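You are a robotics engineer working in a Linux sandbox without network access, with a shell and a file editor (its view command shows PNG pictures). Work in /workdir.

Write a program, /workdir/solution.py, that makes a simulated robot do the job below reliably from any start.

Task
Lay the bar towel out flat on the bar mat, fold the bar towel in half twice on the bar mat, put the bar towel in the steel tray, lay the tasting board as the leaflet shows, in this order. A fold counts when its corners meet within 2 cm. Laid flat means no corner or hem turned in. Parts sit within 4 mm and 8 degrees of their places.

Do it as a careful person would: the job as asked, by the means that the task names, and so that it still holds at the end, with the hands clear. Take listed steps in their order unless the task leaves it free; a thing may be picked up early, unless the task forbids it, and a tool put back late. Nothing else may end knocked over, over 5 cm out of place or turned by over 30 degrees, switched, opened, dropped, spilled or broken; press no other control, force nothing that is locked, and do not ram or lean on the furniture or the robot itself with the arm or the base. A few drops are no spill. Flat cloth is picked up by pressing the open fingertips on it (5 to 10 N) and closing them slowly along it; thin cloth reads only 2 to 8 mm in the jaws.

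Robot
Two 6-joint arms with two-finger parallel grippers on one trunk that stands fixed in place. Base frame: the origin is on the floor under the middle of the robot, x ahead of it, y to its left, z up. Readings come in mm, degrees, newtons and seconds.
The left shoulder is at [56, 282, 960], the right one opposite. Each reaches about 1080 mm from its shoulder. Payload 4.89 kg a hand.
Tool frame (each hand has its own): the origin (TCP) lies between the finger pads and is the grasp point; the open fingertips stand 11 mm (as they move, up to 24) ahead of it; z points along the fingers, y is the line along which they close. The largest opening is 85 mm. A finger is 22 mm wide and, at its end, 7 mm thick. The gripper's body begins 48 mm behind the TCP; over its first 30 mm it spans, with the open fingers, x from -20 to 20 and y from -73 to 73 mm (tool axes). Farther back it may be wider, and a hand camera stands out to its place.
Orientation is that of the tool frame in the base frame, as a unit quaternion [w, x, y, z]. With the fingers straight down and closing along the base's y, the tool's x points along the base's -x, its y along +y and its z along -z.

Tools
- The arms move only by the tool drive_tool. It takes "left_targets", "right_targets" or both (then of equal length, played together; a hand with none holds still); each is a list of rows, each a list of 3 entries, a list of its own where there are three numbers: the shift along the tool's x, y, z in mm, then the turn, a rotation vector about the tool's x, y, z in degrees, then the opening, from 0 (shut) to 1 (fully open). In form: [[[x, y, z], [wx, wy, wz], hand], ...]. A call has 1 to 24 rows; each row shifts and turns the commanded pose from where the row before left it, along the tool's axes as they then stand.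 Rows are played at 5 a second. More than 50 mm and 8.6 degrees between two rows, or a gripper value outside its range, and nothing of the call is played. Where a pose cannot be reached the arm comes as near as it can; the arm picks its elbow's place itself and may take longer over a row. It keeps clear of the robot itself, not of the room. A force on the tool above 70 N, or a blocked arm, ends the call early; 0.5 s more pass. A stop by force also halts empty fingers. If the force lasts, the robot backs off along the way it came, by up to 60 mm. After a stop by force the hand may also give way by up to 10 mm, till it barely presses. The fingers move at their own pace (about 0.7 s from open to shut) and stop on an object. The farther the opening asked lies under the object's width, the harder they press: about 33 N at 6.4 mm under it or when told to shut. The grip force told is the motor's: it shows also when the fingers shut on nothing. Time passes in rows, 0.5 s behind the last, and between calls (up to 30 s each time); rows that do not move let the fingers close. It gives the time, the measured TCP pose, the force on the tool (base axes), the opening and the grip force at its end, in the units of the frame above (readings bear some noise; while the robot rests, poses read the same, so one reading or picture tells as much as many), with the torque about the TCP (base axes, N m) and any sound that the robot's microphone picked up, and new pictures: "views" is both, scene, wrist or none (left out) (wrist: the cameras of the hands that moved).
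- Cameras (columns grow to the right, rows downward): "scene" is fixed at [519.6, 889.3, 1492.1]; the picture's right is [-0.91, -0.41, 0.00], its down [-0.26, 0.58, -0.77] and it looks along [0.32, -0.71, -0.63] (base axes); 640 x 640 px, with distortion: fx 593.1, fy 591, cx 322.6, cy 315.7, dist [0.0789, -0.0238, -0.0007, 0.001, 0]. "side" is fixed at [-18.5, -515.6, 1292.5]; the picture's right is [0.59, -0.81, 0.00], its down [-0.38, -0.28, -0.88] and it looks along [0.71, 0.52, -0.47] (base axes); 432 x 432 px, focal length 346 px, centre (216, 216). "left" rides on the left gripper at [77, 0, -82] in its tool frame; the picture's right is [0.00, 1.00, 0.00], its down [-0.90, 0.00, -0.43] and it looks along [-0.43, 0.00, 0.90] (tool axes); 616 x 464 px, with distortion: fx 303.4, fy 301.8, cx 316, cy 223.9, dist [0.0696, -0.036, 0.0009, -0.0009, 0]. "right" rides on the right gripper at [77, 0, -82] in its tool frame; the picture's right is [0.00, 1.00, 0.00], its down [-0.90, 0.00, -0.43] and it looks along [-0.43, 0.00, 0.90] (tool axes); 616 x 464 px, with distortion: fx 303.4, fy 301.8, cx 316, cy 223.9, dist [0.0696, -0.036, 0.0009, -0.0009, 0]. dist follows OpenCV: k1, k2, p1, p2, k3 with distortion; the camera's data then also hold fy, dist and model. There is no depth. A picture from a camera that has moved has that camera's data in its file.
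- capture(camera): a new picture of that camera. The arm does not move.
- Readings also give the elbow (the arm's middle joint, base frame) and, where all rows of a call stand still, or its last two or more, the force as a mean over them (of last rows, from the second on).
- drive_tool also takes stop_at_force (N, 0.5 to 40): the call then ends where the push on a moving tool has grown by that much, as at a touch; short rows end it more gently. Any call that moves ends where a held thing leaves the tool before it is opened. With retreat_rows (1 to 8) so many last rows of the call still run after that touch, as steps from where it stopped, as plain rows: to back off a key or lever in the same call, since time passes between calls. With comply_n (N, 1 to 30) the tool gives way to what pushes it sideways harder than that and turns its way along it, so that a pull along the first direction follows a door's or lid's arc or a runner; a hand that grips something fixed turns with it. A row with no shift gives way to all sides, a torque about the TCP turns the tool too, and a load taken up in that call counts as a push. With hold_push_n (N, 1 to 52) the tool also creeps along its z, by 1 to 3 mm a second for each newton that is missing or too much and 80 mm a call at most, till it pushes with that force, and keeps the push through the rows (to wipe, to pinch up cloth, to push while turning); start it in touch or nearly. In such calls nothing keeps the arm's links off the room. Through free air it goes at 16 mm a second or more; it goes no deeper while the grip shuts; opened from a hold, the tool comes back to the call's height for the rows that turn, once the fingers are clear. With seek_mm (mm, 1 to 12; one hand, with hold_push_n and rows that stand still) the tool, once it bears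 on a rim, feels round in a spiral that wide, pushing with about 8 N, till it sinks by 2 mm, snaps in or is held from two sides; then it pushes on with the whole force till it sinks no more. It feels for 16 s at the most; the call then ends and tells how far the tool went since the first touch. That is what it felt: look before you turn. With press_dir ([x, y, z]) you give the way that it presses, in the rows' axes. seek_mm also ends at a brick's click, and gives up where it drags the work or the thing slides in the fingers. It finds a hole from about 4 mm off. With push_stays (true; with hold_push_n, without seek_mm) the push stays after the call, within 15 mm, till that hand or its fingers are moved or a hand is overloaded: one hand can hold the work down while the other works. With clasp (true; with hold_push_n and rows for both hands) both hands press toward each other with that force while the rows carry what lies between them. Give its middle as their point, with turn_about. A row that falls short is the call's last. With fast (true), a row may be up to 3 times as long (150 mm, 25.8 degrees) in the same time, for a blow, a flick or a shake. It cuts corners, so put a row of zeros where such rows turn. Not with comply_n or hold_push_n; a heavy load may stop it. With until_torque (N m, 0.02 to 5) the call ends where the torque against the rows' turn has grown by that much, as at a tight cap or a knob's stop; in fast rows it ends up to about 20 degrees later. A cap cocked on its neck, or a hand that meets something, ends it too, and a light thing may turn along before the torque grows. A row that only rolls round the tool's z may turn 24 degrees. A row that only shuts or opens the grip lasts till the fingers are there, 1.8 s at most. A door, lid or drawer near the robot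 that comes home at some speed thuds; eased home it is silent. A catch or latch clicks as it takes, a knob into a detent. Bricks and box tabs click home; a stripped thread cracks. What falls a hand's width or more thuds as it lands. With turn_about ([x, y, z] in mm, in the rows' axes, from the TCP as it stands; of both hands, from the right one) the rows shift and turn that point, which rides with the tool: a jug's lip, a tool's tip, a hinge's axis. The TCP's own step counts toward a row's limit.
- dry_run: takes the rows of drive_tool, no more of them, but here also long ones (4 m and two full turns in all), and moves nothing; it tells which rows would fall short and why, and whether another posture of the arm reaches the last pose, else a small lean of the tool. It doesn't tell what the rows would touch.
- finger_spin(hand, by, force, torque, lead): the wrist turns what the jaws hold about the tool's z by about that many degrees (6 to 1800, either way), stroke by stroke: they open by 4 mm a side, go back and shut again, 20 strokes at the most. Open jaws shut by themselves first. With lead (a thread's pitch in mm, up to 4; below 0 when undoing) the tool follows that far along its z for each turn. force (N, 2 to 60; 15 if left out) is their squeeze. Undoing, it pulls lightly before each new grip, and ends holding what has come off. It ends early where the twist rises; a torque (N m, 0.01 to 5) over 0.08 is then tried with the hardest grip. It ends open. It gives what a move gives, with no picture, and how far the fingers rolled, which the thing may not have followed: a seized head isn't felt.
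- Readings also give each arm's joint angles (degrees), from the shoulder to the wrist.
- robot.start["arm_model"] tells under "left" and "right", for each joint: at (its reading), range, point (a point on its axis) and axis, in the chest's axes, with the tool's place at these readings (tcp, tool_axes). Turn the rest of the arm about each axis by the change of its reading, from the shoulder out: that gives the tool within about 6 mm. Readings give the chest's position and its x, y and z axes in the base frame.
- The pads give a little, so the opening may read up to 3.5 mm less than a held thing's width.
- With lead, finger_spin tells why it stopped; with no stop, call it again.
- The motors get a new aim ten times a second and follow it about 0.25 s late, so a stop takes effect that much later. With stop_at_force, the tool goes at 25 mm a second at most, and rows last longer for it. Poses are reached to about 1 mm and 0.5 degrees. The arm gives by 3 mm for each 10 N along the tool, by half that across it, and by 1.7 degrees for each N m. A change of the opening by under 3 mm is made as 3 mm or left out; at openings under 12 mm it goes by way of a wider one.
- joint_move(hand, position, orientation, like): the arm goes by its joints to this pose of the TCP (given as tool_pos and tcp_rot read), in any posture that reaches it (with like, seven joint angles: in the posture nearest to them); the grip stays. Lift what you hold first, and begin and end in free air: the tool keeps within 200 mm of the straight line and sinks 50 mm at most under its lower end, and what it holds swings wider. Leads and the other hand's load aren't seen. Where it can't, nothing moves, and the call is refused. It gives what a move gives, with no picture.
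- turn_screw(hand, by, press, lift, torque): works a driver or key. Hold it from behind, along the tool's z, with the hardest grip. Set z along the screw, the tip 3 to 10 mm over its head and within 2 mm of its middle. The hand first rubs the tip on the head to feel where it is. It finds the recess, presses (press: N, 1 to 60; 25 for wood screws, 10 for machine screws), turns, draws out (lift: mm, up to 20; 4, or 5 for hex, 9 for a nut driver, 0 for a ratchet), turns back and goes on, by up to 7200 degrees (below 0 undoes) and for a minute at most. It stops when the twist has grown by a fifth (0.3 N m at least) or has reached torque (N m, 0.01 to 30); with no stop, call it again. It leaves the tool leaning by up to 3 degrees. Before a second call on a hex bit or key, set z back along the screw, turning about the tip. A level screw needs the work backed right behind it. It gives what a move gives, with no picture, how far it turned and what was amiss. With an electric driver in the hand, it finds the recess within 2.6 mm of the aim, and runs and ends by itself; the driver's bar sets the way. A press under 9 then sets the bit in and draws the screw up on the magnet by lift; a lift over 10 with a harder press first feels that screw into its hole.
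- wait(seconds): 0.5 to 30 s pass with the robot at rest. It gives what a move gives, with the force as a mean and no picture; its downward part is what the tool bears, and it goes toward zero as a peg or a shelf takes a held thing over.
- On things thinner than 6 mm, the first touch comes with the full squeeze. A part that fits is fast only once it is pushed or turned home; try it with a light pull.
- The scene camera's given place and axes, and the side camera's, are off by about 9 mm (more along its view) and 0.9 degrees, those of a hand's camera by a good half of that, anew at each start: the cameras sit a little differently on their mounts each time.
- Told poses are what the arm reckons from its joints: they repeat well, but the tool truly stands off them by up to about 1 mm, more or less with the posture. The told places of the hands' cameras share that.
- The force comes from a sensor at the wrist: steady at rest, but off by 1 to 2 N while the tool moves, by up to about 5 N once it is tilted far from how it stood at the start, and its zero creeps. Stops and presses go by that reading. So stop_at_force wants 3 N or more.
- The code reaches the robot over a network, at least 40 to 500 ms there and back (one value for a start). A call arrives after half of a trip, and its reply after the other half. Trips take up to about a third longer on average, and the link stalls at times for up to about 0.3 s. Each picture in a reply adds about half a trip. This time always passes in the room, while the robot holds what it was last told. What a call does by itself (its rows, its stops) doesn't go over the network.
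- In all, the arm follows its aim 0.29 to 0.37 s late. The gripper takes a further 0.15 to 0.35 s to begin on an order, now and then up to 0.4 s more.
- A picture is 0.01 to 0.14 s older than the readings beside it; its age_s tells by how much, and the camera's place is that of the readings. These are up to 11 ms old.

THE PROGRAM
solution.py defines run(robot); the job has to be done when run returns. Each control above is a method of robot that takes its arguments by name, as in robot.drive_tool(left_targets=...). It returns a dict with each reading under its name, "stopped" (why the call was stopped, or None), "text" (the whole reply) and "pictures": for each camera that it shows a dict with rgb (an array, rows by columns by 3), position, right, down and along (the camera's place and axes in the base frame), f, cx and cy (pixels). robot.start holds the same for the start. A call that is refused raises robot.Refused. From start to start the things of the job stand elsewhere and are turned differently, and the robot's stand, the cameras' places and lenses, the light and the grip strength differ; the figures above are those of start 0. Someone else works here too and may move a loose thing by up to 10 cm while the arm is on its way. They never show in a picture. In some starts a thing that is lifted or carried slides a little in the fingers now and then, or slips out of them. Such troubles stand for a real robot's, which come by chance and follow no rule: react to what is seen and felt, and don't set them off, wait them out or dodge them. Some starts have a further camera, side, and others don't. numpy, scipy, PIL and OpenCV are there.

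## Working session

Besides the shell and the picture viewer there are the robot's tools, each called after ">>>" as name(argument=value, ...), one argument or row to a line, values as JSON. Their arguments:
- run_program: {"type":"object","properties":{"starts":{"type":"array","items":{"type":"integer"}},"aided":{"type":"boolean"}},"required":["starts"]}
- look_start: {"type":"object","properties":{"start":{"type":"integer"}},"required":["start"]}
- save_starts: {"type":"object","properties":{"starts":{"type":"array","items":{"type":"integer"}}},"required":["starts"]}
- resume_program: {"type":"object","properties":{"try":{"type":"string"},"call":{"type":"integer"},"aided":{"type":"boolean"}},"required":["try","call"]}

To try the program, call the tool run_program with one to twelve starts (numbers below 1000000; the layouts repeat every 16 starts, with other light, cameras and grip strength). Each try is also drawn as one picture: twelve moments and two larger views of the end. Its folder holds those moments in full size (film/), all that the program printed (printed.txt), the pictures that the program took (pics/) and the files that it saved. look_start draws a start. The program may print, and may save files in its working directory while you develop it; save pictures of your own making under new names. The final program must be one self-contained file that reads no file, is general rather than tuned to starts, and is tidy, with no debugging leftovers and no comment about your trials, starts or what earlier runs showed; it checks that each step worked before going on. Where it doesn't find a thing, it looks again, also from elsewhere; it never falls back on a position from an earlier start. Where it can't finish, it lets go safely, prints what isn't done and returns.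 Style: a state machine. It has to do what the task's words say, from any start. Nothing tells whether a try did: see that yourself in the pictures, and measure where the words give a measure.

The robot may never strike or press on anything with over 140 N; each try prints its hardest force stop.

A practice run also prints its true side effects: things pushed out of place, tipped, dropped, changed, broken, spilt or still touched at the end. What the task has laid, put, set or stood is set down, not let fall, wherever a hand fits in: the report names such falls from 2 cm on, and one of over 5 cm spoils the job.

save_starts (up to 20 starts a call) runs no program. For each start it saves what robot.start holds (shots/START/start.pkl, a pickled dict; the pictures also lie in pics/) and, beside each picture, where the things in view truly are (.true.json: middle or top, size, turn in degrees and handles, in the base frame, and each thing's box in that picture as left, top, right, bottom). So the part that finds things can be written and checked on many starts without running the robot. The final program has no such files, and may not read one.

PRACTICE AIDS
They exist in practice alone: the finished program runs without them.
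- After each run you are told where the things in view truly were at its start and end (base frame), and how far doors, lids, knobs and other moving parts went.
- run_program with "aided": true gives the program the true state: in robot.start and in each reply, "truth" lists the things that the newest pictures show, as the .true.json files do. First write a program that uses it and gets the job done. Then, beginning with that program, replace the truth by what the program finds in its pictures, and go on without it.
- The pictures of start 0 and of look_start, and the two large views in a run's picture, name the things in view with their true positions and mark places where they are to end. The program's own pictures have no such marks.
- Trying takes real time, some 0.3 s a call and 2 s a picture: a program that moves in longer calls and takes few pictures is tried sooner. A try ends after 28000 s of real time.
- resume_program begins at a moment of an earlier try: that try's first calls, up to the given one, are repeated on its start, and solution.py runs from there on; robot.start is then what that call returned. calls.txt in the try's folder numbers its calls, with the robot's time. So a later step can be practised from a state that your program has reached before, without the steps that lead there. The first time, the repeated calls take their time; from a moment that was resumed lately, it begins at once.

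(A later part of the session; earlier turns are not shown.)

View /workdir/view/m.png

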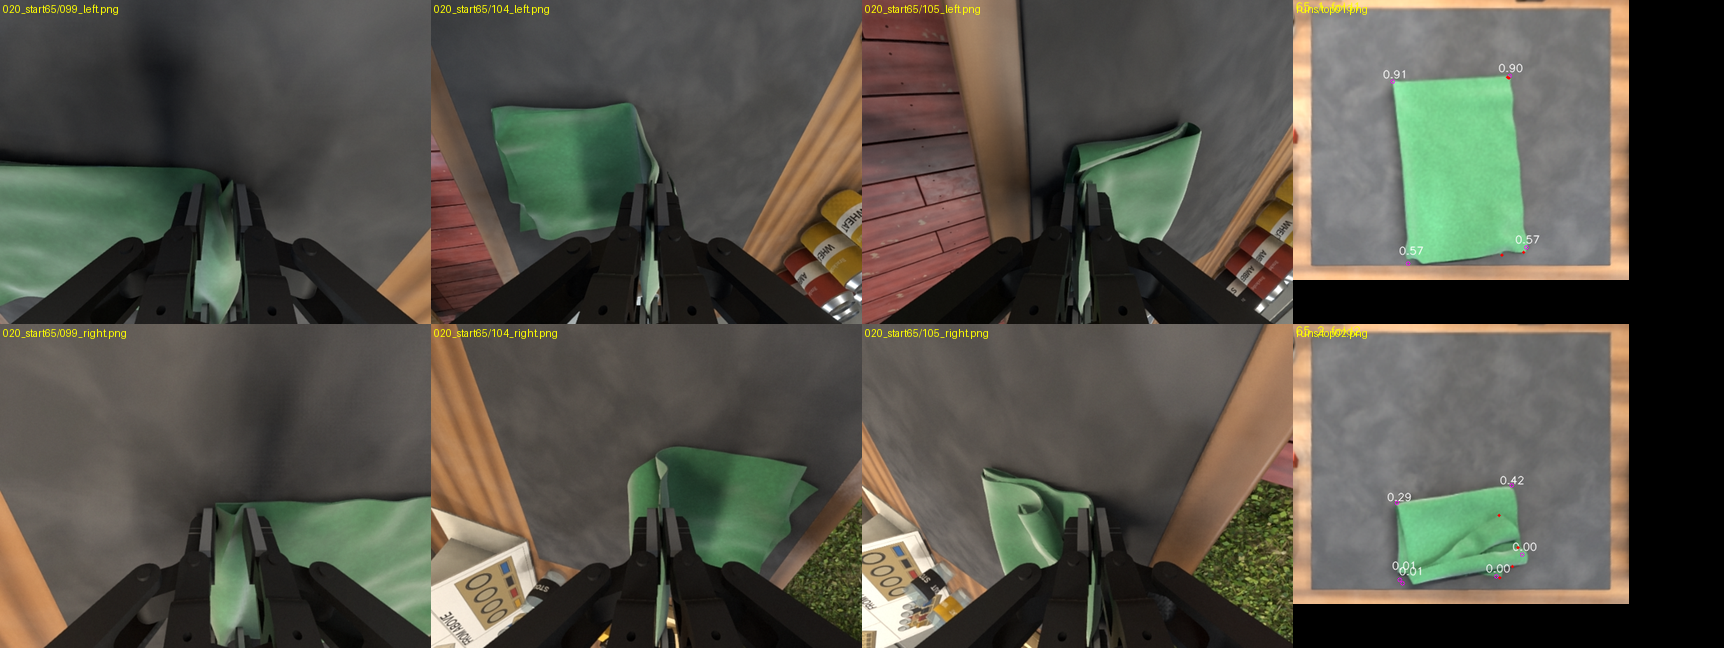

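```bash
cd /workdir; wc -l src/*.py dev/*.py; cat src/a_geometry.py src/b_camera.py src/c_arms.py
```

```text
   114 src/a_geometry.py
   199 src/b_camera.py
   142 src/c_arms.py
    85 src/d_towel_sight.py
    55 src/e_survey.py
   217 src/f_towel_work.py
    87 src/g_fold.py
     1 src/z_dev.py
    94 dev/base.py
     2 dev/build.py
    17 dev/data.py
    95 dev/ex.py
     4 dev/fake.py
    59 dev/harness.py
   900 dev/main.py
    22 dev/mont.py
    14 dev/pick.py
     8 dev/t_cal.py
    11 dev/t_col.py
    15 dev/t_pair.py
    21 dev/t_plan.py
    20 dev/t_tow.py
    34 dev/vis.py
  2216 total
"""Lay a bar towel flat, fold it twice, put it in the tray, then lay the tasting board.

Everything is found with the two hand cameras. Lengths are mm, angles degrees, forces N.
"""
import itertools
import math
from dataclasses import dataclass, field
from functools import cached_property

import cv2
import numpy as np
from scipy.ndimage import gaussian_filter1d
from scipy.optimize import least_squares
from scipy.spatial.transform import Rotation

HANDS = ("left", "right")
SIDE = {"left": 1, "right": -1}
OTHER = {"left": "right", "right": "left"}


class Trouble(Exception):
    """A step cannot be finished."""


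# ---------------------------------------------------------------- geometry

def vec(*parts):
    return np.hstack(parts).astype(float)


def length(v):
    return float(np.linalg.norm(v))


def unit(v):
    return np.asarray(v, float) / max(length(v), 1e-9)


def heading(v):
    return math.degrees(math.atan2(v[1], v[0]))


def toward(angle):
    return vec(math.cos(math.radians(angle)), math.sin(math.radians(angle)))


def left_of(v):
    return vec(-v[1], v[0])


def wrap(angle, period=360):
    return (angle + period / 2) % period - period / 2


def turn(axis, angle):
    return Rotation.from_rotvec(unit(axis) * math.radians(angle)).as_matrix()


def hand_axes(yaw=0.0, lean=0.0, way=None):
    """Tool axes for fingers that point down, leaning toward the heading `way`.

    At yaw 0 they close along the base's y and the camera looks ahead; it also leans that way by default.
    """
    ahead = toward(yaw if way is None else way)
    return turn((ahead[1], -ahead[0], 0), lean) @ turn((0, 0, 1), yaw) @ np.diag([-1.0, 1.0, -1.0])


@dataclass
class Box:
    """A level rectangle: its middle, the heading of its first side, both sides, its height."""
    middle: np.ndarray
    angle: float
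    size: np.ndarray
    z: float = 0.0

    @property
    def axes(self):
        return np.array([toward(self.angle), toward(self.angle + 90)])

    def local(self, points):
        return (np.asarray(points)[..., :2] - self.middle) @ self.axes.T

    def world(self, points):
        return self.middle + np.asarray(points, float) @ self.axes

    def corners(self):
        return self.world(np.array([[1, 1], [-1, 1], [-1, -1], [1, -1]]) * self.size / 2)

    def outside(self, points):
        """How far the points lie outside; below zero inside."""
        return (np.abs(self.local(points)) - self.size / 2).max(-1)


def fit_box(points, tolerance=3.0):
    """The rectangle that most of an outline follows, with the share of the outline that does."""
    centre = np.median(points, axis=0)
    best = (-1, None)
    for angle in np.arange(-45, 45, 1.0):
        box = Box(centre, angle, np.zeros(2))
        local = box.local(points)
        votes, limits = 0, []
        for axis, sign in itertools.product((0, 1), (1, -1)):
            counts = np.bincount(np.maximum(sign * local[:, axis], 0).astype(int), minlength=12)
            counts = gaussian_filter1d(np.r_[0, counts[1:]].astype(float), tolerance / 2, mode="constant")
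            votes += counts.max()
            limits.append(sign * (counts.argmax() + 0.5))
        if votes > best[0]:
            high, low = vec(limits[0::2]), vec(limits[1::2])
            best = (votes, vec(box.world((high + low) / 2), angle, high - low))
    fit = least_squares(lambda q: Box(q[:2], q[2], q[3:]).outside(points), best[1],
                        loss="cauchy", f_scale=tolerance / 2)
    return Box(fit.x[:2], fit.x[2], fit.x[3:]), float(np.mean(np.abs(fit.fun) < tolerance))


# ---------------------------------------------------------------- pictures

FINGER_ROW = 0.585      # share of a hand picture's height below which the fingers may hide things


class View:
    """A hand camera's picture.

    `mount` is the shift and turn by which the camera sits off its told place; `balance` undoes its colour cast.
    """

    def __init__(self, picture, mount=None, balance=1.0):
        mount = np.zeros(6) if mount is None else mount
        told = np.array([picture["right"], picture["down"], picture["along"]], float)
        self.picture, self.balance = picture, balance
        self.position = vec(picture["position"]) + mount[:3] @ told
        self.axes = Rotation.from_rotvec(np.radians(mount[3:])).as_matrix() @ told
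        self.focal = vec(picture["f"], picture.get("fy", picture["f"]))
        self.centre = vec(picture["cx"], picture["cy"])
        self.dist = vec(picture.get("dist", np.zeros(5)))

    @cached_property
    def rgb(self):
        return (np.asarray(self.picture["rgb"]) * self.balance).astype(np.float32)

    def project(self, points):
        q = (np.asarray(points, float) - self.position) @ self.axes.T
        depth = np.maximum(q[..., 2], 1e-3)
        x, y = q[..., 0] / depth, q[..., 1] / depth
        r2 = np.minimum(x * x + y * y, 2.2)
        k1, k2, p1, p2, k3 = self.dist
        gain = 1 + r2 * (k1 + r2 * (k2 + r2 * k3))
        bent = np.stack([x * gain + 2 * p1 * x * y + p2 * (r2 + 2 * x * x),
                         y * gain + 2 * p2 * x * y + p1 * (r2 + 2 * y * y)], -1)
        return bent * self.focal + self.centre

    def rays(self, pixels):
        plain = (np.asarray(pixels, float).reshape(-1, 1, 2) - self.centre) / self.focal
        plain = cv2.undistortPoints(plain, np.eye(3), self.dist).reshape(-1, 2)
        return np.c_[plain, np.ones(len(plain))] @ self.axes

    def on_level(self, pixels, z):
        """Where the pixels' rays meet the height z."""
        rays = self.rays(pixels)
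        return self.position[:2] + rays[:, :2] * ((z - self.position[2]) / rays[:, 2:])

    def sees(self, pixels, margin=3):
        """Whether the pixels lie in the picture and clear of the open fingers."""
        rows, columns = self.rgb.shape[:2]
        u, v = pixels[..., 0], pixels[..., 1]
        between = (np.abs(u - self.centre[0]) < 0.11 * columns) & (v < 0.85 * rows)
        return (u > margin) & (u < columns - margin) & (v > margin) & ((v < FINGER_ROW * rows) | between)

    def sample(self, points, image=None):
        """The picture's values at points of the room (rows by columns by 3), and which of them it sees."""
        pixels = self.project(points).astype(np.float32)
        image = self.rgb if image is None else image
        return cv2.remap(image, pixels[..., 0], pixels[..., 1], cv2.INTER_LINEAR), self.sees(pixels)


def at_height(points, z):
    points = np.asarray(points, float)
    return np.concatenate([points, np.broadcast_to(z, points.shape[:-1])[..., None]], -1)


class Plan:
    """What a view shows of a level, drawn to scale: columns along the base's x, rows along its y."""

    def __init__(self, view, middle, reach, z, step=1.0):
        self.origin, self.step = vec(middle) - reach, step
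        x, y = (np.arange(0, 2 * r, step) for r in np.broadcast_to(reach, 2))
        self.points = self.origin + np.stack(np.meshgrid(x, y), -1)
        self.rgb, self.seen = view.sample(at_height(self.points, z))

    def at(self, image, points):
        """Values of an image of this plan at points of the level."""
        cells = ((np.asarray(points) - self.origin) / self.step).astype(np.float32)
        flat = cells.reshape(-1, 1, 2) if cells.ndim < 3 else cells
        values = cv2.remap(image.astype(np.float32), flat[..., 0], flat[..., 1], cv2.INTER_LINEAR)
        return values.reshape(cells.shape[:-1] + image.shape[2:])

    def outline(self, mask):
        """The outline of the mask's largest part, counter-clockwise, or None."""
        contours, _ = cv2.findContours(mask.astype(np.uint8), cv2.RETR_EXTERNAL, cv2.CHAIN_APPROX_NONE)
        if not contours:
            return None
        contour = max(contours, key=cv2.contourArea)
        points = self.origin + contour[:, 0] * self.step
        return points if cv2.contourArea(contour, oriented=True) > 0 else points[::-1]


def blur(image, sigma):
    return cv2.GaussianBlur(image.astype(np.float32), (0, 0), sigma)


def disc(radius):
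    return cv2.getStructuringElement(cv2.MORPH_ELLIPSE, (2 * int(radius) + 1,) * 2)


def opened(mask, radius):
    return cv2.morphologyEx(mask.astype(np.uint8), cv2.MORPH_OPEN, disc(radius)) > 0


def warmth(rgb):
    """Near zero on grey things and about 0.7 on the wood, in light or shade."""
    return np.log((rgb[..., 0] + 4.0) / (rgb[..., 2] + 4.0))


def greenness(rgb):
    """Near one on the towel; near zero or below on other things."""
    red, green, blue = np.moveaxis(np.log(rgb + 2.0), -1, 0)
    return np.minimum((green - red) / 0.5, np.minimum(green - blue, 0.8 - (green - blue)) / 0.33)


# ---------------------------------------------------------------- the mat, and the cameras' mounts

def find_mat(view, z):
    """The large, dark, plain grey rectangle that a view shows at about the height z."""
    plan = Plan(view, view.on_level([view.centre * (1, 0.65)], z)[0], 420, z, step=2.0)
    rgb = blur(plan.rgb, 1.2)
    warm, light = warmth(rgb), np.log(rgb.sum(-1) + 10)
    busy = blur(np.abs(light - blur(light, 3)), 3) > 0.035
    plain = plan.seen & (warm < 0.33) & (greenness(rgb) < 0.4) & ~busy
    depth = cv2.distanceTransform(np.pad(plain, 1).astype(np.uint8), cv2.DIST_L2, 5)[1:-1, 1:-1]
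    if depth.max() * plan.step < 50:
        return None
    core = depth > 0.7 * depth.max()
    seed = plan.points[np.unravel_index(depth.argmax(), depth.shape)]
    wood = warm > np.median(warm[core]) + 0.25
    spokes = np.array([toward(a) for a in np.arange(0, 360, 0.5)])
    points = seed + spokes[:, None] * np.arange(30, 420.0)[:, None]
    hits = plan.at(wood & plan.seen, points) > 0.5
    rim = points[np.arange(len(spokes)), hits.argmax(1)][hits.any(1)]
    if len(rim) < 200:
        return None
    mat, share = fit_box(rim, 4.0)
    mat.z = z
    return mat if share > 0.5 and mat.size.min() > 200 else None


def mat_edge_pixels(view, mat, reach):
    """Pixels at which the mat's top gives way to the wood, each with the side that it belongs to."""
    offsets = np.arange(-reach - 4, reach + 4.01, 0.25)
    pixels, sides = [], []
    for axis, sign in itertools.product((0, 1), (1, -1)):
        if sign * mat.local(view.position)[axis] > mat.size[axis] / 2 + 40:
            continue
        along = np.arange(-mat.size[1 - axis] / 2 + 15, mat.size[1 - axis] / 2 - 15, 5.0)
        local = np.zeros((len(along), len(offsets), 2))
        local[..., axis] = sign * (mat.size[axis] / 2 + offsets)
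        local[..., 1 - axis] = along[:, None]
        points = at_height(mat.world(local), mat.z)
        colours, seen = view.sample(points)
        profile = gaussian_filter1d(warmth(colours), 2, axis=1)
        inner, outer = profile[:, :10].mean(1), profile[:, -10:].mean(1)
        good = seen.all(1) & (outer - inner > 0.25) & (outer - inner < 1.1) & (inner < 0.35)
        share = np.clip((profile - inner[:, None]) / np.maximum(outer - inner, 0.1)[:, None], 0, 1)
        edge = np.clip((1 - np.clip(2 * share - 0.5, 0, 1)).sum(1), 0, len(offsets) - 1)
        found = points[:, 0] + (points[:, 1] - points[:, 0]) * (edge[:, None] - 0.5)
        pixels += list(view.project(found[good]))
        sides += [(axis, sign)] * int(good.sum())
    return np.array(pixels).reshape(-1, 2), np.array(sides, int).reshape(-1, 2)


def colour_balance(view, mat):
    """The gains that make the mat neutral grey in this camera."""
    colours, seen = view.sample(at_height(mat.world(np.mgrid[-20:21, -20:21].T / 45 * mat.size), mat.z))
    grey = np.median(colours[seen & (greenness(colours) < 0.3)], 0)
    return grey.mean() / grey


def calibrate(pictures, mat, touched):
    """Fit the mat's place and both cameras' mounts so that all (hand, picture) pairs agree on its edges.

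    The mat's height is fitted too, unless it has been `touched`.
    """
    def unpack(q):
        return {"left": q[:6], "right": q[6:12]}, Box(q[12:14], q[14], q[15:17], mat.z if touched else q[17])

    def misfit(q, edges):
        mounts, box = unpack(q)
        parts = [q[:12] / np.tile([5, 5, 8, 0.5, 0.5, 0.5], 2), (q[17:] - mat.z) / 100]
        for (hand, picture), (pixels, sides) in zip(pictures, edges):
            if len(pixels):
                view = View(picture, mounts[hand])
                points = view.on_level(pixels, box.z)
                off = sides[:, 1] * box.local(points)[np.arange(len(sides)), sides[:, 0]] - box.size[sides[:, 0]] / 2
                parts.append(off * 300 / np.linalg.norm(at_height(points, box.z) - view.position, axis=1))
        return np.concatenate(parts)

    q = vec(np.zeros(12), mat.middle, mat.angle, mat.size, mat.z)
    for reach, scale in ((30, 5.0), (12, 2.0), (4, 1.0), (3, 0.7)):
        mounts, box = unpack(q)
        edges = [mat_edge_pixels(View(picture, mounts[hand]), box, reach) for hand, picture in pictures]
        fit = least_squares(misfit, q, args=(edges,), loss="soft_l1", f_scale=scale, x_scale="jac", max_nfev=25)
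        q = fit.x
    return *unpack(q), float(np.median(np.abs(fit.fun[13:]))) if len(fit.fun) > 300 else math.inf


# ---------------------------------------------------------------- arms

TIP = 24.0              # the shut fingertips stand this far ahead of the TCP
WIDEST = 85.0
WRIST = 266.0           # the wrist lies this far behind the fingertips
UPPER_ARM, FOREARM, WRIST_OFFSET, WRIST_LINK = 425.0, 392.0, 134.0, 100.0
ROWS_A_CALL = 24


@dataclass
class To:
    """A waypoint for a hand's fingertips; what is left out stays as it is."""
    tip: np.ndarray = None
    axes: np.ndarray = None
    gap: float = None
    by: tuple = (0, 0, 0)
    rows: int = 1
    step: float = 45.0


class Arms:
    def __init__(self, robot):
        self.robot = robot
        self.reply = robot.start
        self.gap = {hand: min(robot.start[hand + "_opening"], WIDEST) for hand in HANDS}
        self.mounts = {hand: np.zeros(6) for hand in HANDS}
        self.balance = {hand: 1.0 for hand in HANDS}
        chest, chest_axes = vec(robot.start["chest position"]), np.array(robot.start["chest axes"])
        self.shoulder = {}
        for hand in HANDS:
            joints = chest + np.array(robot.start["arm_model"][hand]["point"]) @ chest_axes
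            self.shoulder[hand] = vec(joints[0, :2], joints[1, 2])

    def axes(self, hand):
        w, x, y, z = self.reply[hand + "_tcp_rot"]
        return Rotation.from_quat([x, y, z, w]).as_matrix()

    def tip(self, hand):
        return vec(self.reply[hand + "_tool_pos"]) + TIP * self.axes(hand)[:, 2]

    def opening(self, hand):
        return self.reply[hand + "_opening"]

    def force(self, hand):
        return vec(self.reply[hand + "_ft_force"])

    def holds(self, hand):
        return self.gap[hand] < self.opening(hand) - 0.6

    def links(self, hand, tip, axes):
        """Balls (middles, radii) that cover the arm and its hand in this pose, or None if it is out of reach."""
        shoulder, up = self.shoulder[hand], vec(0, 0, 1)
        wrist = vec(tip) - WRIST * axes[:, 2]
        span = (wrist - shoulder)[:2]
        if length(span) < 2 * WRIST_OFFSET:
            return None
        ahead = vec(toward(heading(span) + SIDE[hand] * math.degrees(math.asin(WRIST_OFFSET / length(span)))), 0)
        inward = SIDE[hand] * np.cross(ahead, up)
        knuckle = wrist + WRIST_LINK * unit(np.cross(axes[:, 2], inward)) * SIDE[hand]
        end = knuckle - WRIST_OFFSET * inward
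        distance = length(end - shoulder)
        if distance > UPPER_ARM + FOREARM - 8:
            return None
        along = (distance ** 2 + UPPER_ARM ** 2 - FOREARM ** 2) / (2 * distance)
        line = (end - shoulder) / distance
        elbow = shoulder + along * line + math.sqrt(UPPER_ARM ** 2 - along ** 2) * unit(up - line * line[2])
        palm = vec(tip) - 85 * axes[:, 2]
        parts = [(shoulder + WRIST_OFFSET * inward, elbow + WRIST_OFFSET * inward, 65), (elbow, end, 50),
                 (end, knuckle, 55), (knuckle, wrist, 55), (wrist - 25 * axes[:, 2], palm - 40 * axes[:, 2], 52),
                 (palm - 45 * axes[:, 1], palm + 45 * axes[:, 1], 28), (palm, vec(tip), 22),
                 (palm - 30 * axes[:, 2], palm - 30 * axes[:, 2] + 80 * axes[:, 0], 32)]
        return (np.vstack([np.linspace(a, b, 8) for a, b, _ in parts]), np.repeat([r for _, _, r in parts], 8))

    def reaches(self, hand, tip, axes):
        return self.links(hand, tip, axes) is not None

    def clearance(self, poses):
        """The room left between the two arms at {hand: (tip, axes)}; far below zero if one is out of reach."""
        left, right = (self.links(hand, *poses.get(hand, (self.tip(hand), self.axes(hand)))) for hand in HANDS)
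        if left is None or right is None:
            return -1000.0
        return float((np.linalg.norm(left[0][:, None] - right[0], axis=2) - left[1][:, None] - right[1]).min())

    def leaning(self, hand, tip, yaw=0.0, least=0.0):
        """Axes at this yaw that lean just enough to reach the tip, with both fingertips level; or None."""
        outward = toward(yaw) @ (vec(tip) - self.shoulder[hand])[:2]
        for lean in np.arange(least, 36, 3.0):
            axes = hand_axes(yaw, math.copysign(lean, outward))
            if self.reaches(hand, tip, axes):
                return axes
        return None

    def rows_for(self, paths):
        """The rows that take each hand through its waypoints, all hands in step, and where they end."""
        state = {hand: (self.tip(hand), self.axes(hand), self.gap[hand]) for hand in paths}
        rows = {hand: [] for hand in paths}
        for waypoints in itertools.zip_longest(*paths.values(), fillvalue=To()):
            count, legs = 1, {}
            for hand, goal in zip(paths, waypoints):
                tip, axes, gap = state[hand]
                state[hand] = ((tip if goal.tip is None else vec(goal.tip)) + goal.by,
                               axes if goal.axes is None else goal.axes, gap if goal.gap is None else goal.gap)
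                shift = state[hand][0] - tip - TIP * (state[hand][1] - axes)[:, 2]
                spin = Rotation.from_matrix(axes.T @ state[hand][1]).as_rotvec(degrees=True)
                legs[hand] = (axes, gap, shift, spin)
                count = max(count, goal.rows, math.ceil(length(shift) / goal.step), math.ceil(length(spin) / 8.4))
            for (hand, (axes, gap, shift, spin)), i in itertools.product(legs.items(), range(count)):
                now = axes @ Rotation.from_rotvec(spin * i / count, degrees=True).as_matrix()
                opening = (gap + (state[hand][2] - gap) * (i + 1) / count) / WIDEST
                rows[hand].append([(shift @ now / count).tolist(), (spin / count).tolist(),
                                   float(np.clip(opening, 0, 1))])
        return rows, state

    def move(self, paths, look=False, **options):
        """Play {hand: waypoints}. True unless the move was stopped or fell short."""
        rows, ends = self.rows_for({hand: [way] if isinstance(way, To) else way for hand, way in paths.items()})
        total = len(next(iter(rows.values())))
        for first in range(0, total, ROWS_A_CALL):
            part = {hand + "_targets": rows[hand][first:first + ROWS_A_CALL] for hand in rows}
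            views = "wrist" if look and first + ROWS_A_CALL >= total else "none"
            self.reply = self.robot.drive_tool(views=views, **part, **options)
            for hand in rows:
                self.gap[hand] = part[hand + "_targets"][-1][2] * WIDEST
            if self.reply["stopped"]:
                return False
        return "hold_push_n" in options or all(length(self.tip(hand) - ends[hand][0]) < 10 for hand in rows)

    def picture(self, hand):
        shown = self.reply.get("pictures") or {}
        return shown[hand] if hand in shown else self.robot.capture(camera=hand)["pictures"][hand]

    def view(self, hand):
        return View(self.picture(hand), self.mounts[hand], self.balance[hand])

    def look(self, poses):
        """Take empty hands to {hand: (tip, axes)}, open them and give their views."""
        for _ in range(3):
            if self.move({hand: [To(tip, axes, WIDEST), To()] for hand, (tip, axes) in poses.items()}, look=True):
                break
        return [self.view(hand) for hand in poses]
```

```bash
cd /workdir; cat src/d_towel_sight.py src/e_survey.py src/f_towel_work.py
```

```text
# ---------------------------------------------------------------- seeing the towel

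TOWEL_SIZE = vec(330, 250)


@dataclass
class Corner:
    """A point of the towel's outline at which it turns outward."""
    point: np.ndarray       # where the two sides meet
    tip: np.ndarray         # the nearest point of the cloth
    sides: tuple            # the directions of the two sides, away from it
    angle: float
    clean: float            # from 0 to 1: how much it looks like a bare, square corner of one layer


class Towel:
    """The towel seen from above: the green that all views agree on."""

    def __init__(self, views, middle, reach, z):
        plans = [Plan(view, middle, reach, z) for view in views]
        self.plan = plans[0]
        greens = [plan.rgb[..., 1] - (plan.rgb[..., 0] + plan.rgb[..., 2]) / 2 for plan in plans]
        agreed, seen = np.ones(self.plan.seen.shape, bool), np.zeros(self.plan.seen.shape, bool)
        for plan, green in zip(plans, greens):
            surely = opened(greenness(blur(plan.rgb, 1.5)) > 0.55, 4)
            level = blur(green * surely, 5) / np.maximum(blur(surely, 5), 1e-3)
            near = cv2.dilate(surely.astype(np.uint8), disc(8)) > 0
            agreed &= (near & (blur(green, 0.7) > 0.45 * level) & (greenness(blur(plan.rgb, 0.7)) > 0.1)) | surely | ~plan.seen
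            seen |= plan.seen
        outline = self.plan.outline(opened(agreed & seen, 1))
        self.found = outline is not None and cv2.contourArea(outline.astype(np.float32)) > 3000
        if not self.found:
            return
        self.mask = cv2.fillPoly(np.zeros(seen.shape, np.uint8), [(outline - self.plan.origin).round().astype(int)], 1)
        self.area = float(self.mask.sum())
        self.middle = self.plan.points[self.mask > 0].mean(0)
        self.whole = not (cv2.dilate(np.pad(self.mask, 1), disc(2)) > 0)[~np.pad(seen, 1)].any()
        self.depth = cv2.distanceTransform(self.mask, cv2.DIST_L2, 5)
        slopes = [np.hypot(*np.gradient(blur(np.log(plan.rgb[..., 1] + 8), 2))) * plan.seen for plan in plans]
        self.creases = np.max(slopes, 0) * (self.depth > 6)
        self.outline = self.resampled(outline)
        self.corners = self.find_corners()

    @staticmethod
    def resampled(outline):
        """The outline, smoothed, with a point every millimetre."""
        ring = gaussian_filter1d(outline, 1.2, axis=0, mode="wrap")
        ring = np.vstack([ring, ring[:1]])
        run = vec(0, np.cumsum(np.linalg.norm(np.diff(ring, axis=0), axis=1)))
        return np.column_stack([np.interp(np.arange(run[-1]), run, ring[:, axis]) for axis in (0, 1)])

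    def find_corners(self):
        ring = self.outline
        before, after = ring - np.roll(ring, 24, 0), np.roll(ring, -24, 0) - ring
        bend = wrap(np.degrees(np.arctan2(after[:, 1], after[:, 0]) - np.arctan2(before[:, 1], before[:, 0])))
        bend = gaussian_filter1d(bend, 2, mode="wrap")
        peaks = (bend > 38) & (bend >= np.max([np.roll(bend, k) for k in range(-22, 23)], 0))
        return [self.corner_at(i) for i in np.flatnonzero(peaks)]

    def corner_at(self, index):
        lines, crooked = [], 0.0
        for way in (1, -1):
            side = self.outline.take(index + way * np.arange(16, 60), 0, mode="wrap")
            direction = np.linalg.svd(side - side.mean(0))[2][0]
            direction *= np.sign(direction @ (side[-1] - side[0]))
            lines.append((side.mean(0), direction))
            crooked = max(crooked, float(np.std((side - side.mean(0)) @ left_of(direction))))
        (a, u), (b, v) = lines
        angle = (heading(v) - heading(u)) % 360
        tip = point = self.outline[index]
        if 45 < angle < 135:
            meeting = a + u * np.linalg.solve(np.column_stack([u, -v]), b - a)[0]
            if length(meeting - tip) < 25:
                point = meeting
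                tip = self.outline[np.linalg.norm(self.outline - point, axis=1).argmin()]
        near = (np.linalg.norm(self.plan.points - tip, axis=2) < 55) & (self.depth > 6)
        creased = np.percentile(self.creases[near], 95) if near.any() else 1.0
        flaws = vec((angle - 90) / 18, crooked / 1.5, length(point - tip) / 9, creased / 0.022)
        return Corner(point, tip, (u, v), angle, float(np.exp(-flaws @ flaws / 2)))

    def inside(self, points):
        """How far within the outline the points lie."""
        return self.plan.at(self.depth, points)


# ---------------------------------------------------------------- the survey

def over_mat(mat, ahead, left, up):
    return vec(mat.world((ahead, left)), mat.z + up)


def survey(arms):
    """Find the mat, feel its height and set both hand cameras right by its edges."""
    height = arms.shoulder["left"][2]
    mat = None
    for ahead, aside, lean in ((700, 140, 0), (620, 140, 15), (650, 330, 5)):
        views = arms.look({hand: (vec(ahead, SIDE[hand] * aside, height + 140), hand_axes(0, lean)) for hand in HANDS})
        mat = mat_from_pair(views)
        if mat:
            break
    else:
        raise Trouble("the bar mat was not found")

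    pictures = [(hand, view.picture) for hand, view in zip(HANDS, views)]
    for ahead, aside, up, yaw, lean in ((-110, 150, 230, 0, 20), (-20, 150, 240, 70, 0), (-20, 150, 220, -70, 0)):
        views = arms.look({hand: (over_mat(mat, ahead, SIDE[hand] * aside, up), hand_axes(mat.angle + yaw, lean))
                           for hand in HANDS})
        pictures += [(hand, view.picture) for hand, view in zip(HANDS, views)]
    arms.mounts, mat, misfit = calibrate(pictures, mat, touched=False)
    if misfit > 1.0:
        raise Trouble("the pictures of the bar mat do not agree")
    arms.balance = {hand: colour_balance(View(picture, arms.mounts[hand]), mat) for hand, picture in pictures[:2]}

    spots = {hand: over_mat(mat, -90, SIDE[hand] * 110, 0) for hand in HANDS}
    arms.move({hand: [To(spots[hand] + (0, 0, 110), hand_axes(mat.angle), 0), To(spots[hand] + (0, 0, 14))]
               for hand in HANDS})
    arms.move({hand: To(rows=10) for hand in HANDS}, hold_push_n=4)
    if all(arms.force(hand)[2] > 2 for hand in HANDS):
        mat.z = np.mean([arms.tip(hand)[2] for hand in HANDS])
        arms.mounts, mat, _ = calibrate(pictures, mat, touched=True)
    arms.move({hand: To(by=(0, 0, 120)) for hand in HANDS})
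    return mat


def mat_from_pair(views):
    """The mat, with its height from the shift between two views; or None."""
    z = views[0].position[2] - 450
    mats = [find_mat(view, z) for view in views]
    if not all(mats):
        return None
    base = (views[0].position - views[1].position)[:2]
    scale = 1 / (1 - (mats[0].middle - mats[1].middle) @ base / (base @ base))
    middle = np.mean([view.position[:2] + (mat.middle - view.position[:2]) * scale
                      for view, mat in zip(views, mats)], 0)
    if np.abs(mats[0].size / mats[1].size - 1).max() > 0.12 or not 0.6 < scale < 1.5:
        return None
    return Box(middle, (mats[0].angle + mats[1].angle) / 2, (mats[0].size + mats[1].size) / 2 * scale,
               views[0].position[2] - 450 * scale)


# ---------------------------------------------------------------- handling the towel

FINGER = 7.0
PAR = dict(gap=40, tail=8, inset=9, sweep=0, press=4, extra=0, tilt=30, fgap=46, stilt=5, depth=22)


@dataclass
class Pinch:
    """Where to set the open fingertips on the cloth, the line they close along, and the hand's shift meanwhile."""
    middle: np.ndarray
    along: np.ndarray
    gap: float
    slide: np.ndarray


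def corner_pinch(towel, corner, aim, gap):
    """A pinch at a corner that closes along the side leading toward `aim`, with both fingertips on the cloth."""
    direct = unit(aim - corner.tip)
    along = max(corner.sides, key=lambda side: side @ direct)
    if corner.clean < 0.3 or along @ direct < 0.85:
        along = direct
    across = left_of(along) * np.sign(left_of(along) @ (corner.sides[0] + corner.sides[1]) or 1)
    start = corner.point if corner.clean > 0.3 else corner.tip
    shifts = sorted(itertools.product(range(0, 60, 2), range(-30, 32, 2)), key=length)
    outer = np.array([start + along * (PAR['tail'] + a) + across * (PAR['inset'] + b) for a, b in shifts])
    on_cloth = np.minimum(towel.inside(outer) + 1.5, towel.inside(outer + along * (gap + FINGER / 2)) + 1.5)
    good = on_cloth > (3 if corner.clean > 0.3 else 8)
    return Pinch(outer[good.argmax()] + along * gap / 2, along, gap, along * gap / 2)


def towel_lies_flat(towel):
    box, share = fit_box(towel.outline)
    gaps = [np.linalg.norm(towel.outline - corner, axis=1).min() for corner in box.corners()]
    return share > 0.7 and max(gaps) < 8 and (np.sort(box.size) > np.sort(TOWEL_SIZE) - 9).all()


def corner_pairs(towel):
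    """Pairs of corners by which to lift the towel, the most promising first."""
    scored = []
    for a, b in itertools.combinations(towel.corners, 2):
        a, b = sorted((a, b), key=lambda corner: -corner.clean)
        span = length(b.tip - a.tip)
        if span < 130:
            continue
        score = span / 400
        off_side = math.degrees(math.acos(min(1, max(side @ unit(b.tip - a.tip) for side in a.sides))))
        if a.clean > 0.45 and off_side < 22:
            short = min(abs(span - side) for side in TOWEL_SIZE)
            score += 1 + a.clean + b.clean - off_side / 40 + 1.0 * math.exp(-(short / 35) ** 2)
        scored.append((score, a, b))
    return [(a, b) for _, a, b in sorted(scored, key=lambda entry: -entry[0])]


class TowelWork:
    def __init__(self, arms, mat):
        self.arms, self.mat = arms, mat
        self.misses = 0

    def see(self):
        """The towel on and around the mat, from both hands held high."""
        views = self.arms.look({hand: (over_mat(self.mat, -80, SIDE[hand] * 140, 370), hand_axes(self.mat.angle))
                                for hand in HANDS})
        return Towel(views, self.mat.middle, (300, 520), self.mat.z + 1)

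    def see_closely(self, hand, middle):
        """The towel around a place, from two sides with one hand."""
        views = []
        for aside in (60, -60):
            tip = vec(middle + (-130, aside), self.mat.z + 230)
            views += self.arms.look({hand: (tip, self.arms.leaning(hand, tip, least=12))})
        return Towel(views, middle, 260, self.mat.z)

    def pinch(self, pinches, axes, z, force=6):
        """Press the open fingertips on the cloth and shut them slowly. True if every hand has cloth."""
        arms = self.arms
        hover = {hand: To(vec(pinch.middle, z + 90), axes[hand], pinch.gap) for hand, pinch in pinches.items()}
        if not arms.move({hand: [way, To()] for hand, way in hover.items()}):
            return False
        arms.move({hand: To(vec(pinch.middle, z + 5), step=25) for hand, pinch in pinches.items()})
        arms.move({hand: [To(rows=3), To(gap=0, by=vec(pinch.slide, 0), rows=6), To(rows=2)]
                   for hand, pinch in pinches.items()}, hold_push_n=force)
        for _ in range(4):
            if all(arms.reply[hand + "_grip_force"] > 15 for hand in pinches):
                break
            arms.move({hand: [To(by=(0, 0, 1.0)), To(rows=3)] for hand in pinches})
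        return all(arms.holds(hand) for hand in pinches)

    def unpinch(self, slides, gap):
        """Open the fingers while they press, so that they smooth out their pleat, and rise."""
        if PAR['press']:
            self.arms.move({hand: [To(rows=3), To(gap=gap, by=vec(slide, 0), rows=6), To()]
                            for hand, slide in slides.items()}, hold_push_n=PAR['press'])
        else:
            self.arms.move({hand: [To(gap=gap, by=vec(slide, 0), rows=5), To(rows=2)] for hand, slide in slides.items()})
        self.rise(slides)

    def rise(self, hands):
        for _ in range(2):
            if self.arms.move({hand: [To(by=(0, 0, 20), rows=2), To(by=(0, 0, 80))] for hand in hands}):
                return

    def carry(self, paths):
        """Move hands that hold cloth. True if they arrive and all still hold it."""
        return self.arms.move(paths) and all(self.arms.holds(hand) for hand in paths)

    def put_down(self):
        """Lay whatever the hands hold on the mat, drawn out toward the holding side, and let go."""
        arms, mat = self.arms, self.mat
        holding = [hand for hand in HANDS if arms.holds(hand)]
        if len(holding) == 2:
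            arms.move({hand: To(over_mat(mat, -60, SIDE[hand] * 110, 8), hand_axes(mat.angle), step=30)
                       for hand in HANDS})
        elif holding:
            hand, other = holding[0], OTHER[holding[0]]
            arms.move({other: To(over_mat(mat, -140, SIDE[other] * 300, 300), hand_axes(mat.angle), WIDEST)})
            up = max(arms.tip(hand)[2] - mat.z, 100)
            arms.move({hand: [To(over_mat(mat, -30, 0, up)),
                              To(over_mat(mat, -30, SIDE[hand] * 150, 8), hand_axes(mat.angle), step=30)]})
        arms.move({hand: [To(gap=45, rows=3), To(rows=2)] for hand in HANDS})
        self.rise(holding or HANDS)

    def fetch(self, towel):
        """Lift the towel by its best corner with one hand and draw it out across the mat."""
        arms, mat = self.arms, self.mat
        hand = "left" if mat.local(towel.middle)[1] > 0 else "right"
        arms.move({OTHER[hand]: To(over_mat(mat, -200, -SIDE[hand] * 330, 330), hand_axes(mat.angle))})
        towel = self.see_closely(hand, towel.middle)
        if not towel.found:
            return
        ranked = sorted(towel.corners, key=lambda corner: -corner.clean)
        for corner in ranked[self.misses // 3 % max(len(ranked), 1):]:
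            choices = [corner_pinch(towel, corner, corner.tip + side * 100, 44 + 5 * (self.misses % 3))
                       for side in corner.sides]
            for pinch in sorted(choices, key=lambda pinch: abs(wrap(heading(pinch.along) - 90, 180))):
                axes = arms.leaning(hand, vec(pinch.middle, mat.z + 90), wrap(heading(pinch.along) - 90, 180))
                if axes is None:
                    continue
                pinch.slide = np.zeros(2)
                if not self.pinch({hand: pinch}, {hand: axes}, mat.z, force=7):
                    self.misses += 1
                    arms.move({hand: To(gap=pinch.gap, by=(0, 0, 8), rows=3)})
                    return self.rise([hand])
                side = SIDE[hand]
                high = over_mat(mat, -40, -side * 130, 410)
                done = self.carry({hand: [To(by=(0, 0, 120), step=30),
                                          To(over_mat(mat, 0, side * 200, 330), hand_axes(mat.angle, 15)),
                                          To(high, hand_axes(mat.angle, 30, mat.angle - side * 40)), To(rows=3),
                                          To(over_mat(mat, -20, side * 60, 150), hand_axes(mat.angle), step=28),
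                                          To(over_mat(mat, -20, side * 180, 8), step=28)]})
                if not done:
                    return self.put_down()
                arms.move({hand: [To(gap=45, rows=3), To(rows=2)]})
                return self.rise([hand])
        self.misses += 1

    def spread(self, towel):
        """Lift the towel by two corners, stretch it between the hands and draw it over the mat."""
        arms, mat = self.arms, self.mat
        gap = PAR['gap'] + 5 * (self.misses % 3)
        for pair in corner_pairs(towel):
            corners = dict(zip(HANDS, sorted(pair, key=lambda corner: -mat.local(corner.tip)[1])))
            line = unit(corners["left"].tip - corners["right"].tip)
            pinches = {hand: corner_pinch(towel, corners[hand], corners[OTHER[hand]].tip, gap) for hand in HANDS}
            axes = {hand: arms.leaning(hand, vec(pinch.middle, mat.z + 90), heading(-SIDE[hand] * pinch.along) - 90)
                    for hand, pinch in pinches.items()}
            if all(way is not None for way in axes.values()):
                break
        else:
            return self.fetch(towel)
        note('pair', *[(c.tip.round(), round(c.clean, 2)) for c in corners.values()])
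        if not self.pinch(pinches, axes, mat.z):
            self.misses += 1
            note('MISS')
            return self.unpinch({hand: -pinch.slide for hand, pinch in pinches.items()}, gap) if arms.tip("left")[2] < mat.z + 30 else None
        self.misses = 0
        cloth_is_near = left_of(line) @ (towel.middle - corners["right"].tip) > 0
        if not self.lay(1 if cloth_is_near else -1):
            note('LOST')
            return self.put_down()
        self.unpinch({hand: mat.axes[1] * SIDE[hand] * (gap / 2 + PAR['sweep'] + PAR['extra']) for hand in HANDS}, gap)

    def abreast(self, ahead, middle, span, up, least=0, **pace):
        """A waypoint for each hand, side by side over the mat."""
        tips = {hand: over_mat(self.mat, ahead, middle + SIDE[hand] * span / 2, up) for hand in HANDS}
        axes = {hand: self.arms.leaning(hand, tip, self.mat.angle, least) for hand, tip in tips.items()}
        return {hand: To(tips[hand], hand_axes(self.mat.angle, 35) if axes[hand] is None else axes[hand], **pace)
                for hand in HANDS}

    def carry_abreast(self, *stations):
        return self.carry({hand: [station[hand] for station in stations] for hand in HANDS})

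    def lay(self, way):
        """With the towel in both hands: stretch it, and draw it away from the robot (way 1) or toward it (-1)."""
        arms, mat = self.arms, self.mat
        span = length(arms.tip("left") - arms.tip("right")) - 8
        if not self.carry({hand: To(by=(0, 0, 110) + vec(unit(arms.tip(OTHER[hand]) - arms.tip(hand))) * 4, step=30)
                           for hand in HANDS}):
            return False
        if not self.carry_abreast(self.abreast(-way * 60, -15, span, 280)):
            return False
        arms.move({hand: To(by=vec(mat.axes[1] * SIDE[hand] * (420 - span) / 2, 0), step=5) for hand in HANDS},
                  stop_at_force=3)
        span = length(arms.tip("left") - arms.tip("right")) - 8
        note('taut', span + 8)
        depth = TOWEL_SIZE[0] if span < 245 else TOWEL_SIZE[1]
        middle = -20 if span < 320 else -5
        end = way * (depth / 2 - 8) - 10
        start = np.clip(-way * (depth / 2 + 30) - 10, -10 - mat.size[0] / 2, mat.size[0] / 2 - 35)
        return self.carry_abreast(
            self.abreast(start + way * 40, middle, span, depth + 25),
            self.abreast(start, middle, span, depth + 25), self.abreast(start, middle, span, depth + 25, rows=3),
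            self.abreast(start + way * 15, middle, span, depth - 10, step=25),
            self.abreast(end - way * 45, middle, span, 40, step=25),
            self.abreast(end - way * 12, middle, span, 24, step=20),
            self.abreast(end, middle, span - 2 * PAR['sweep'], 6, rows=2))
```

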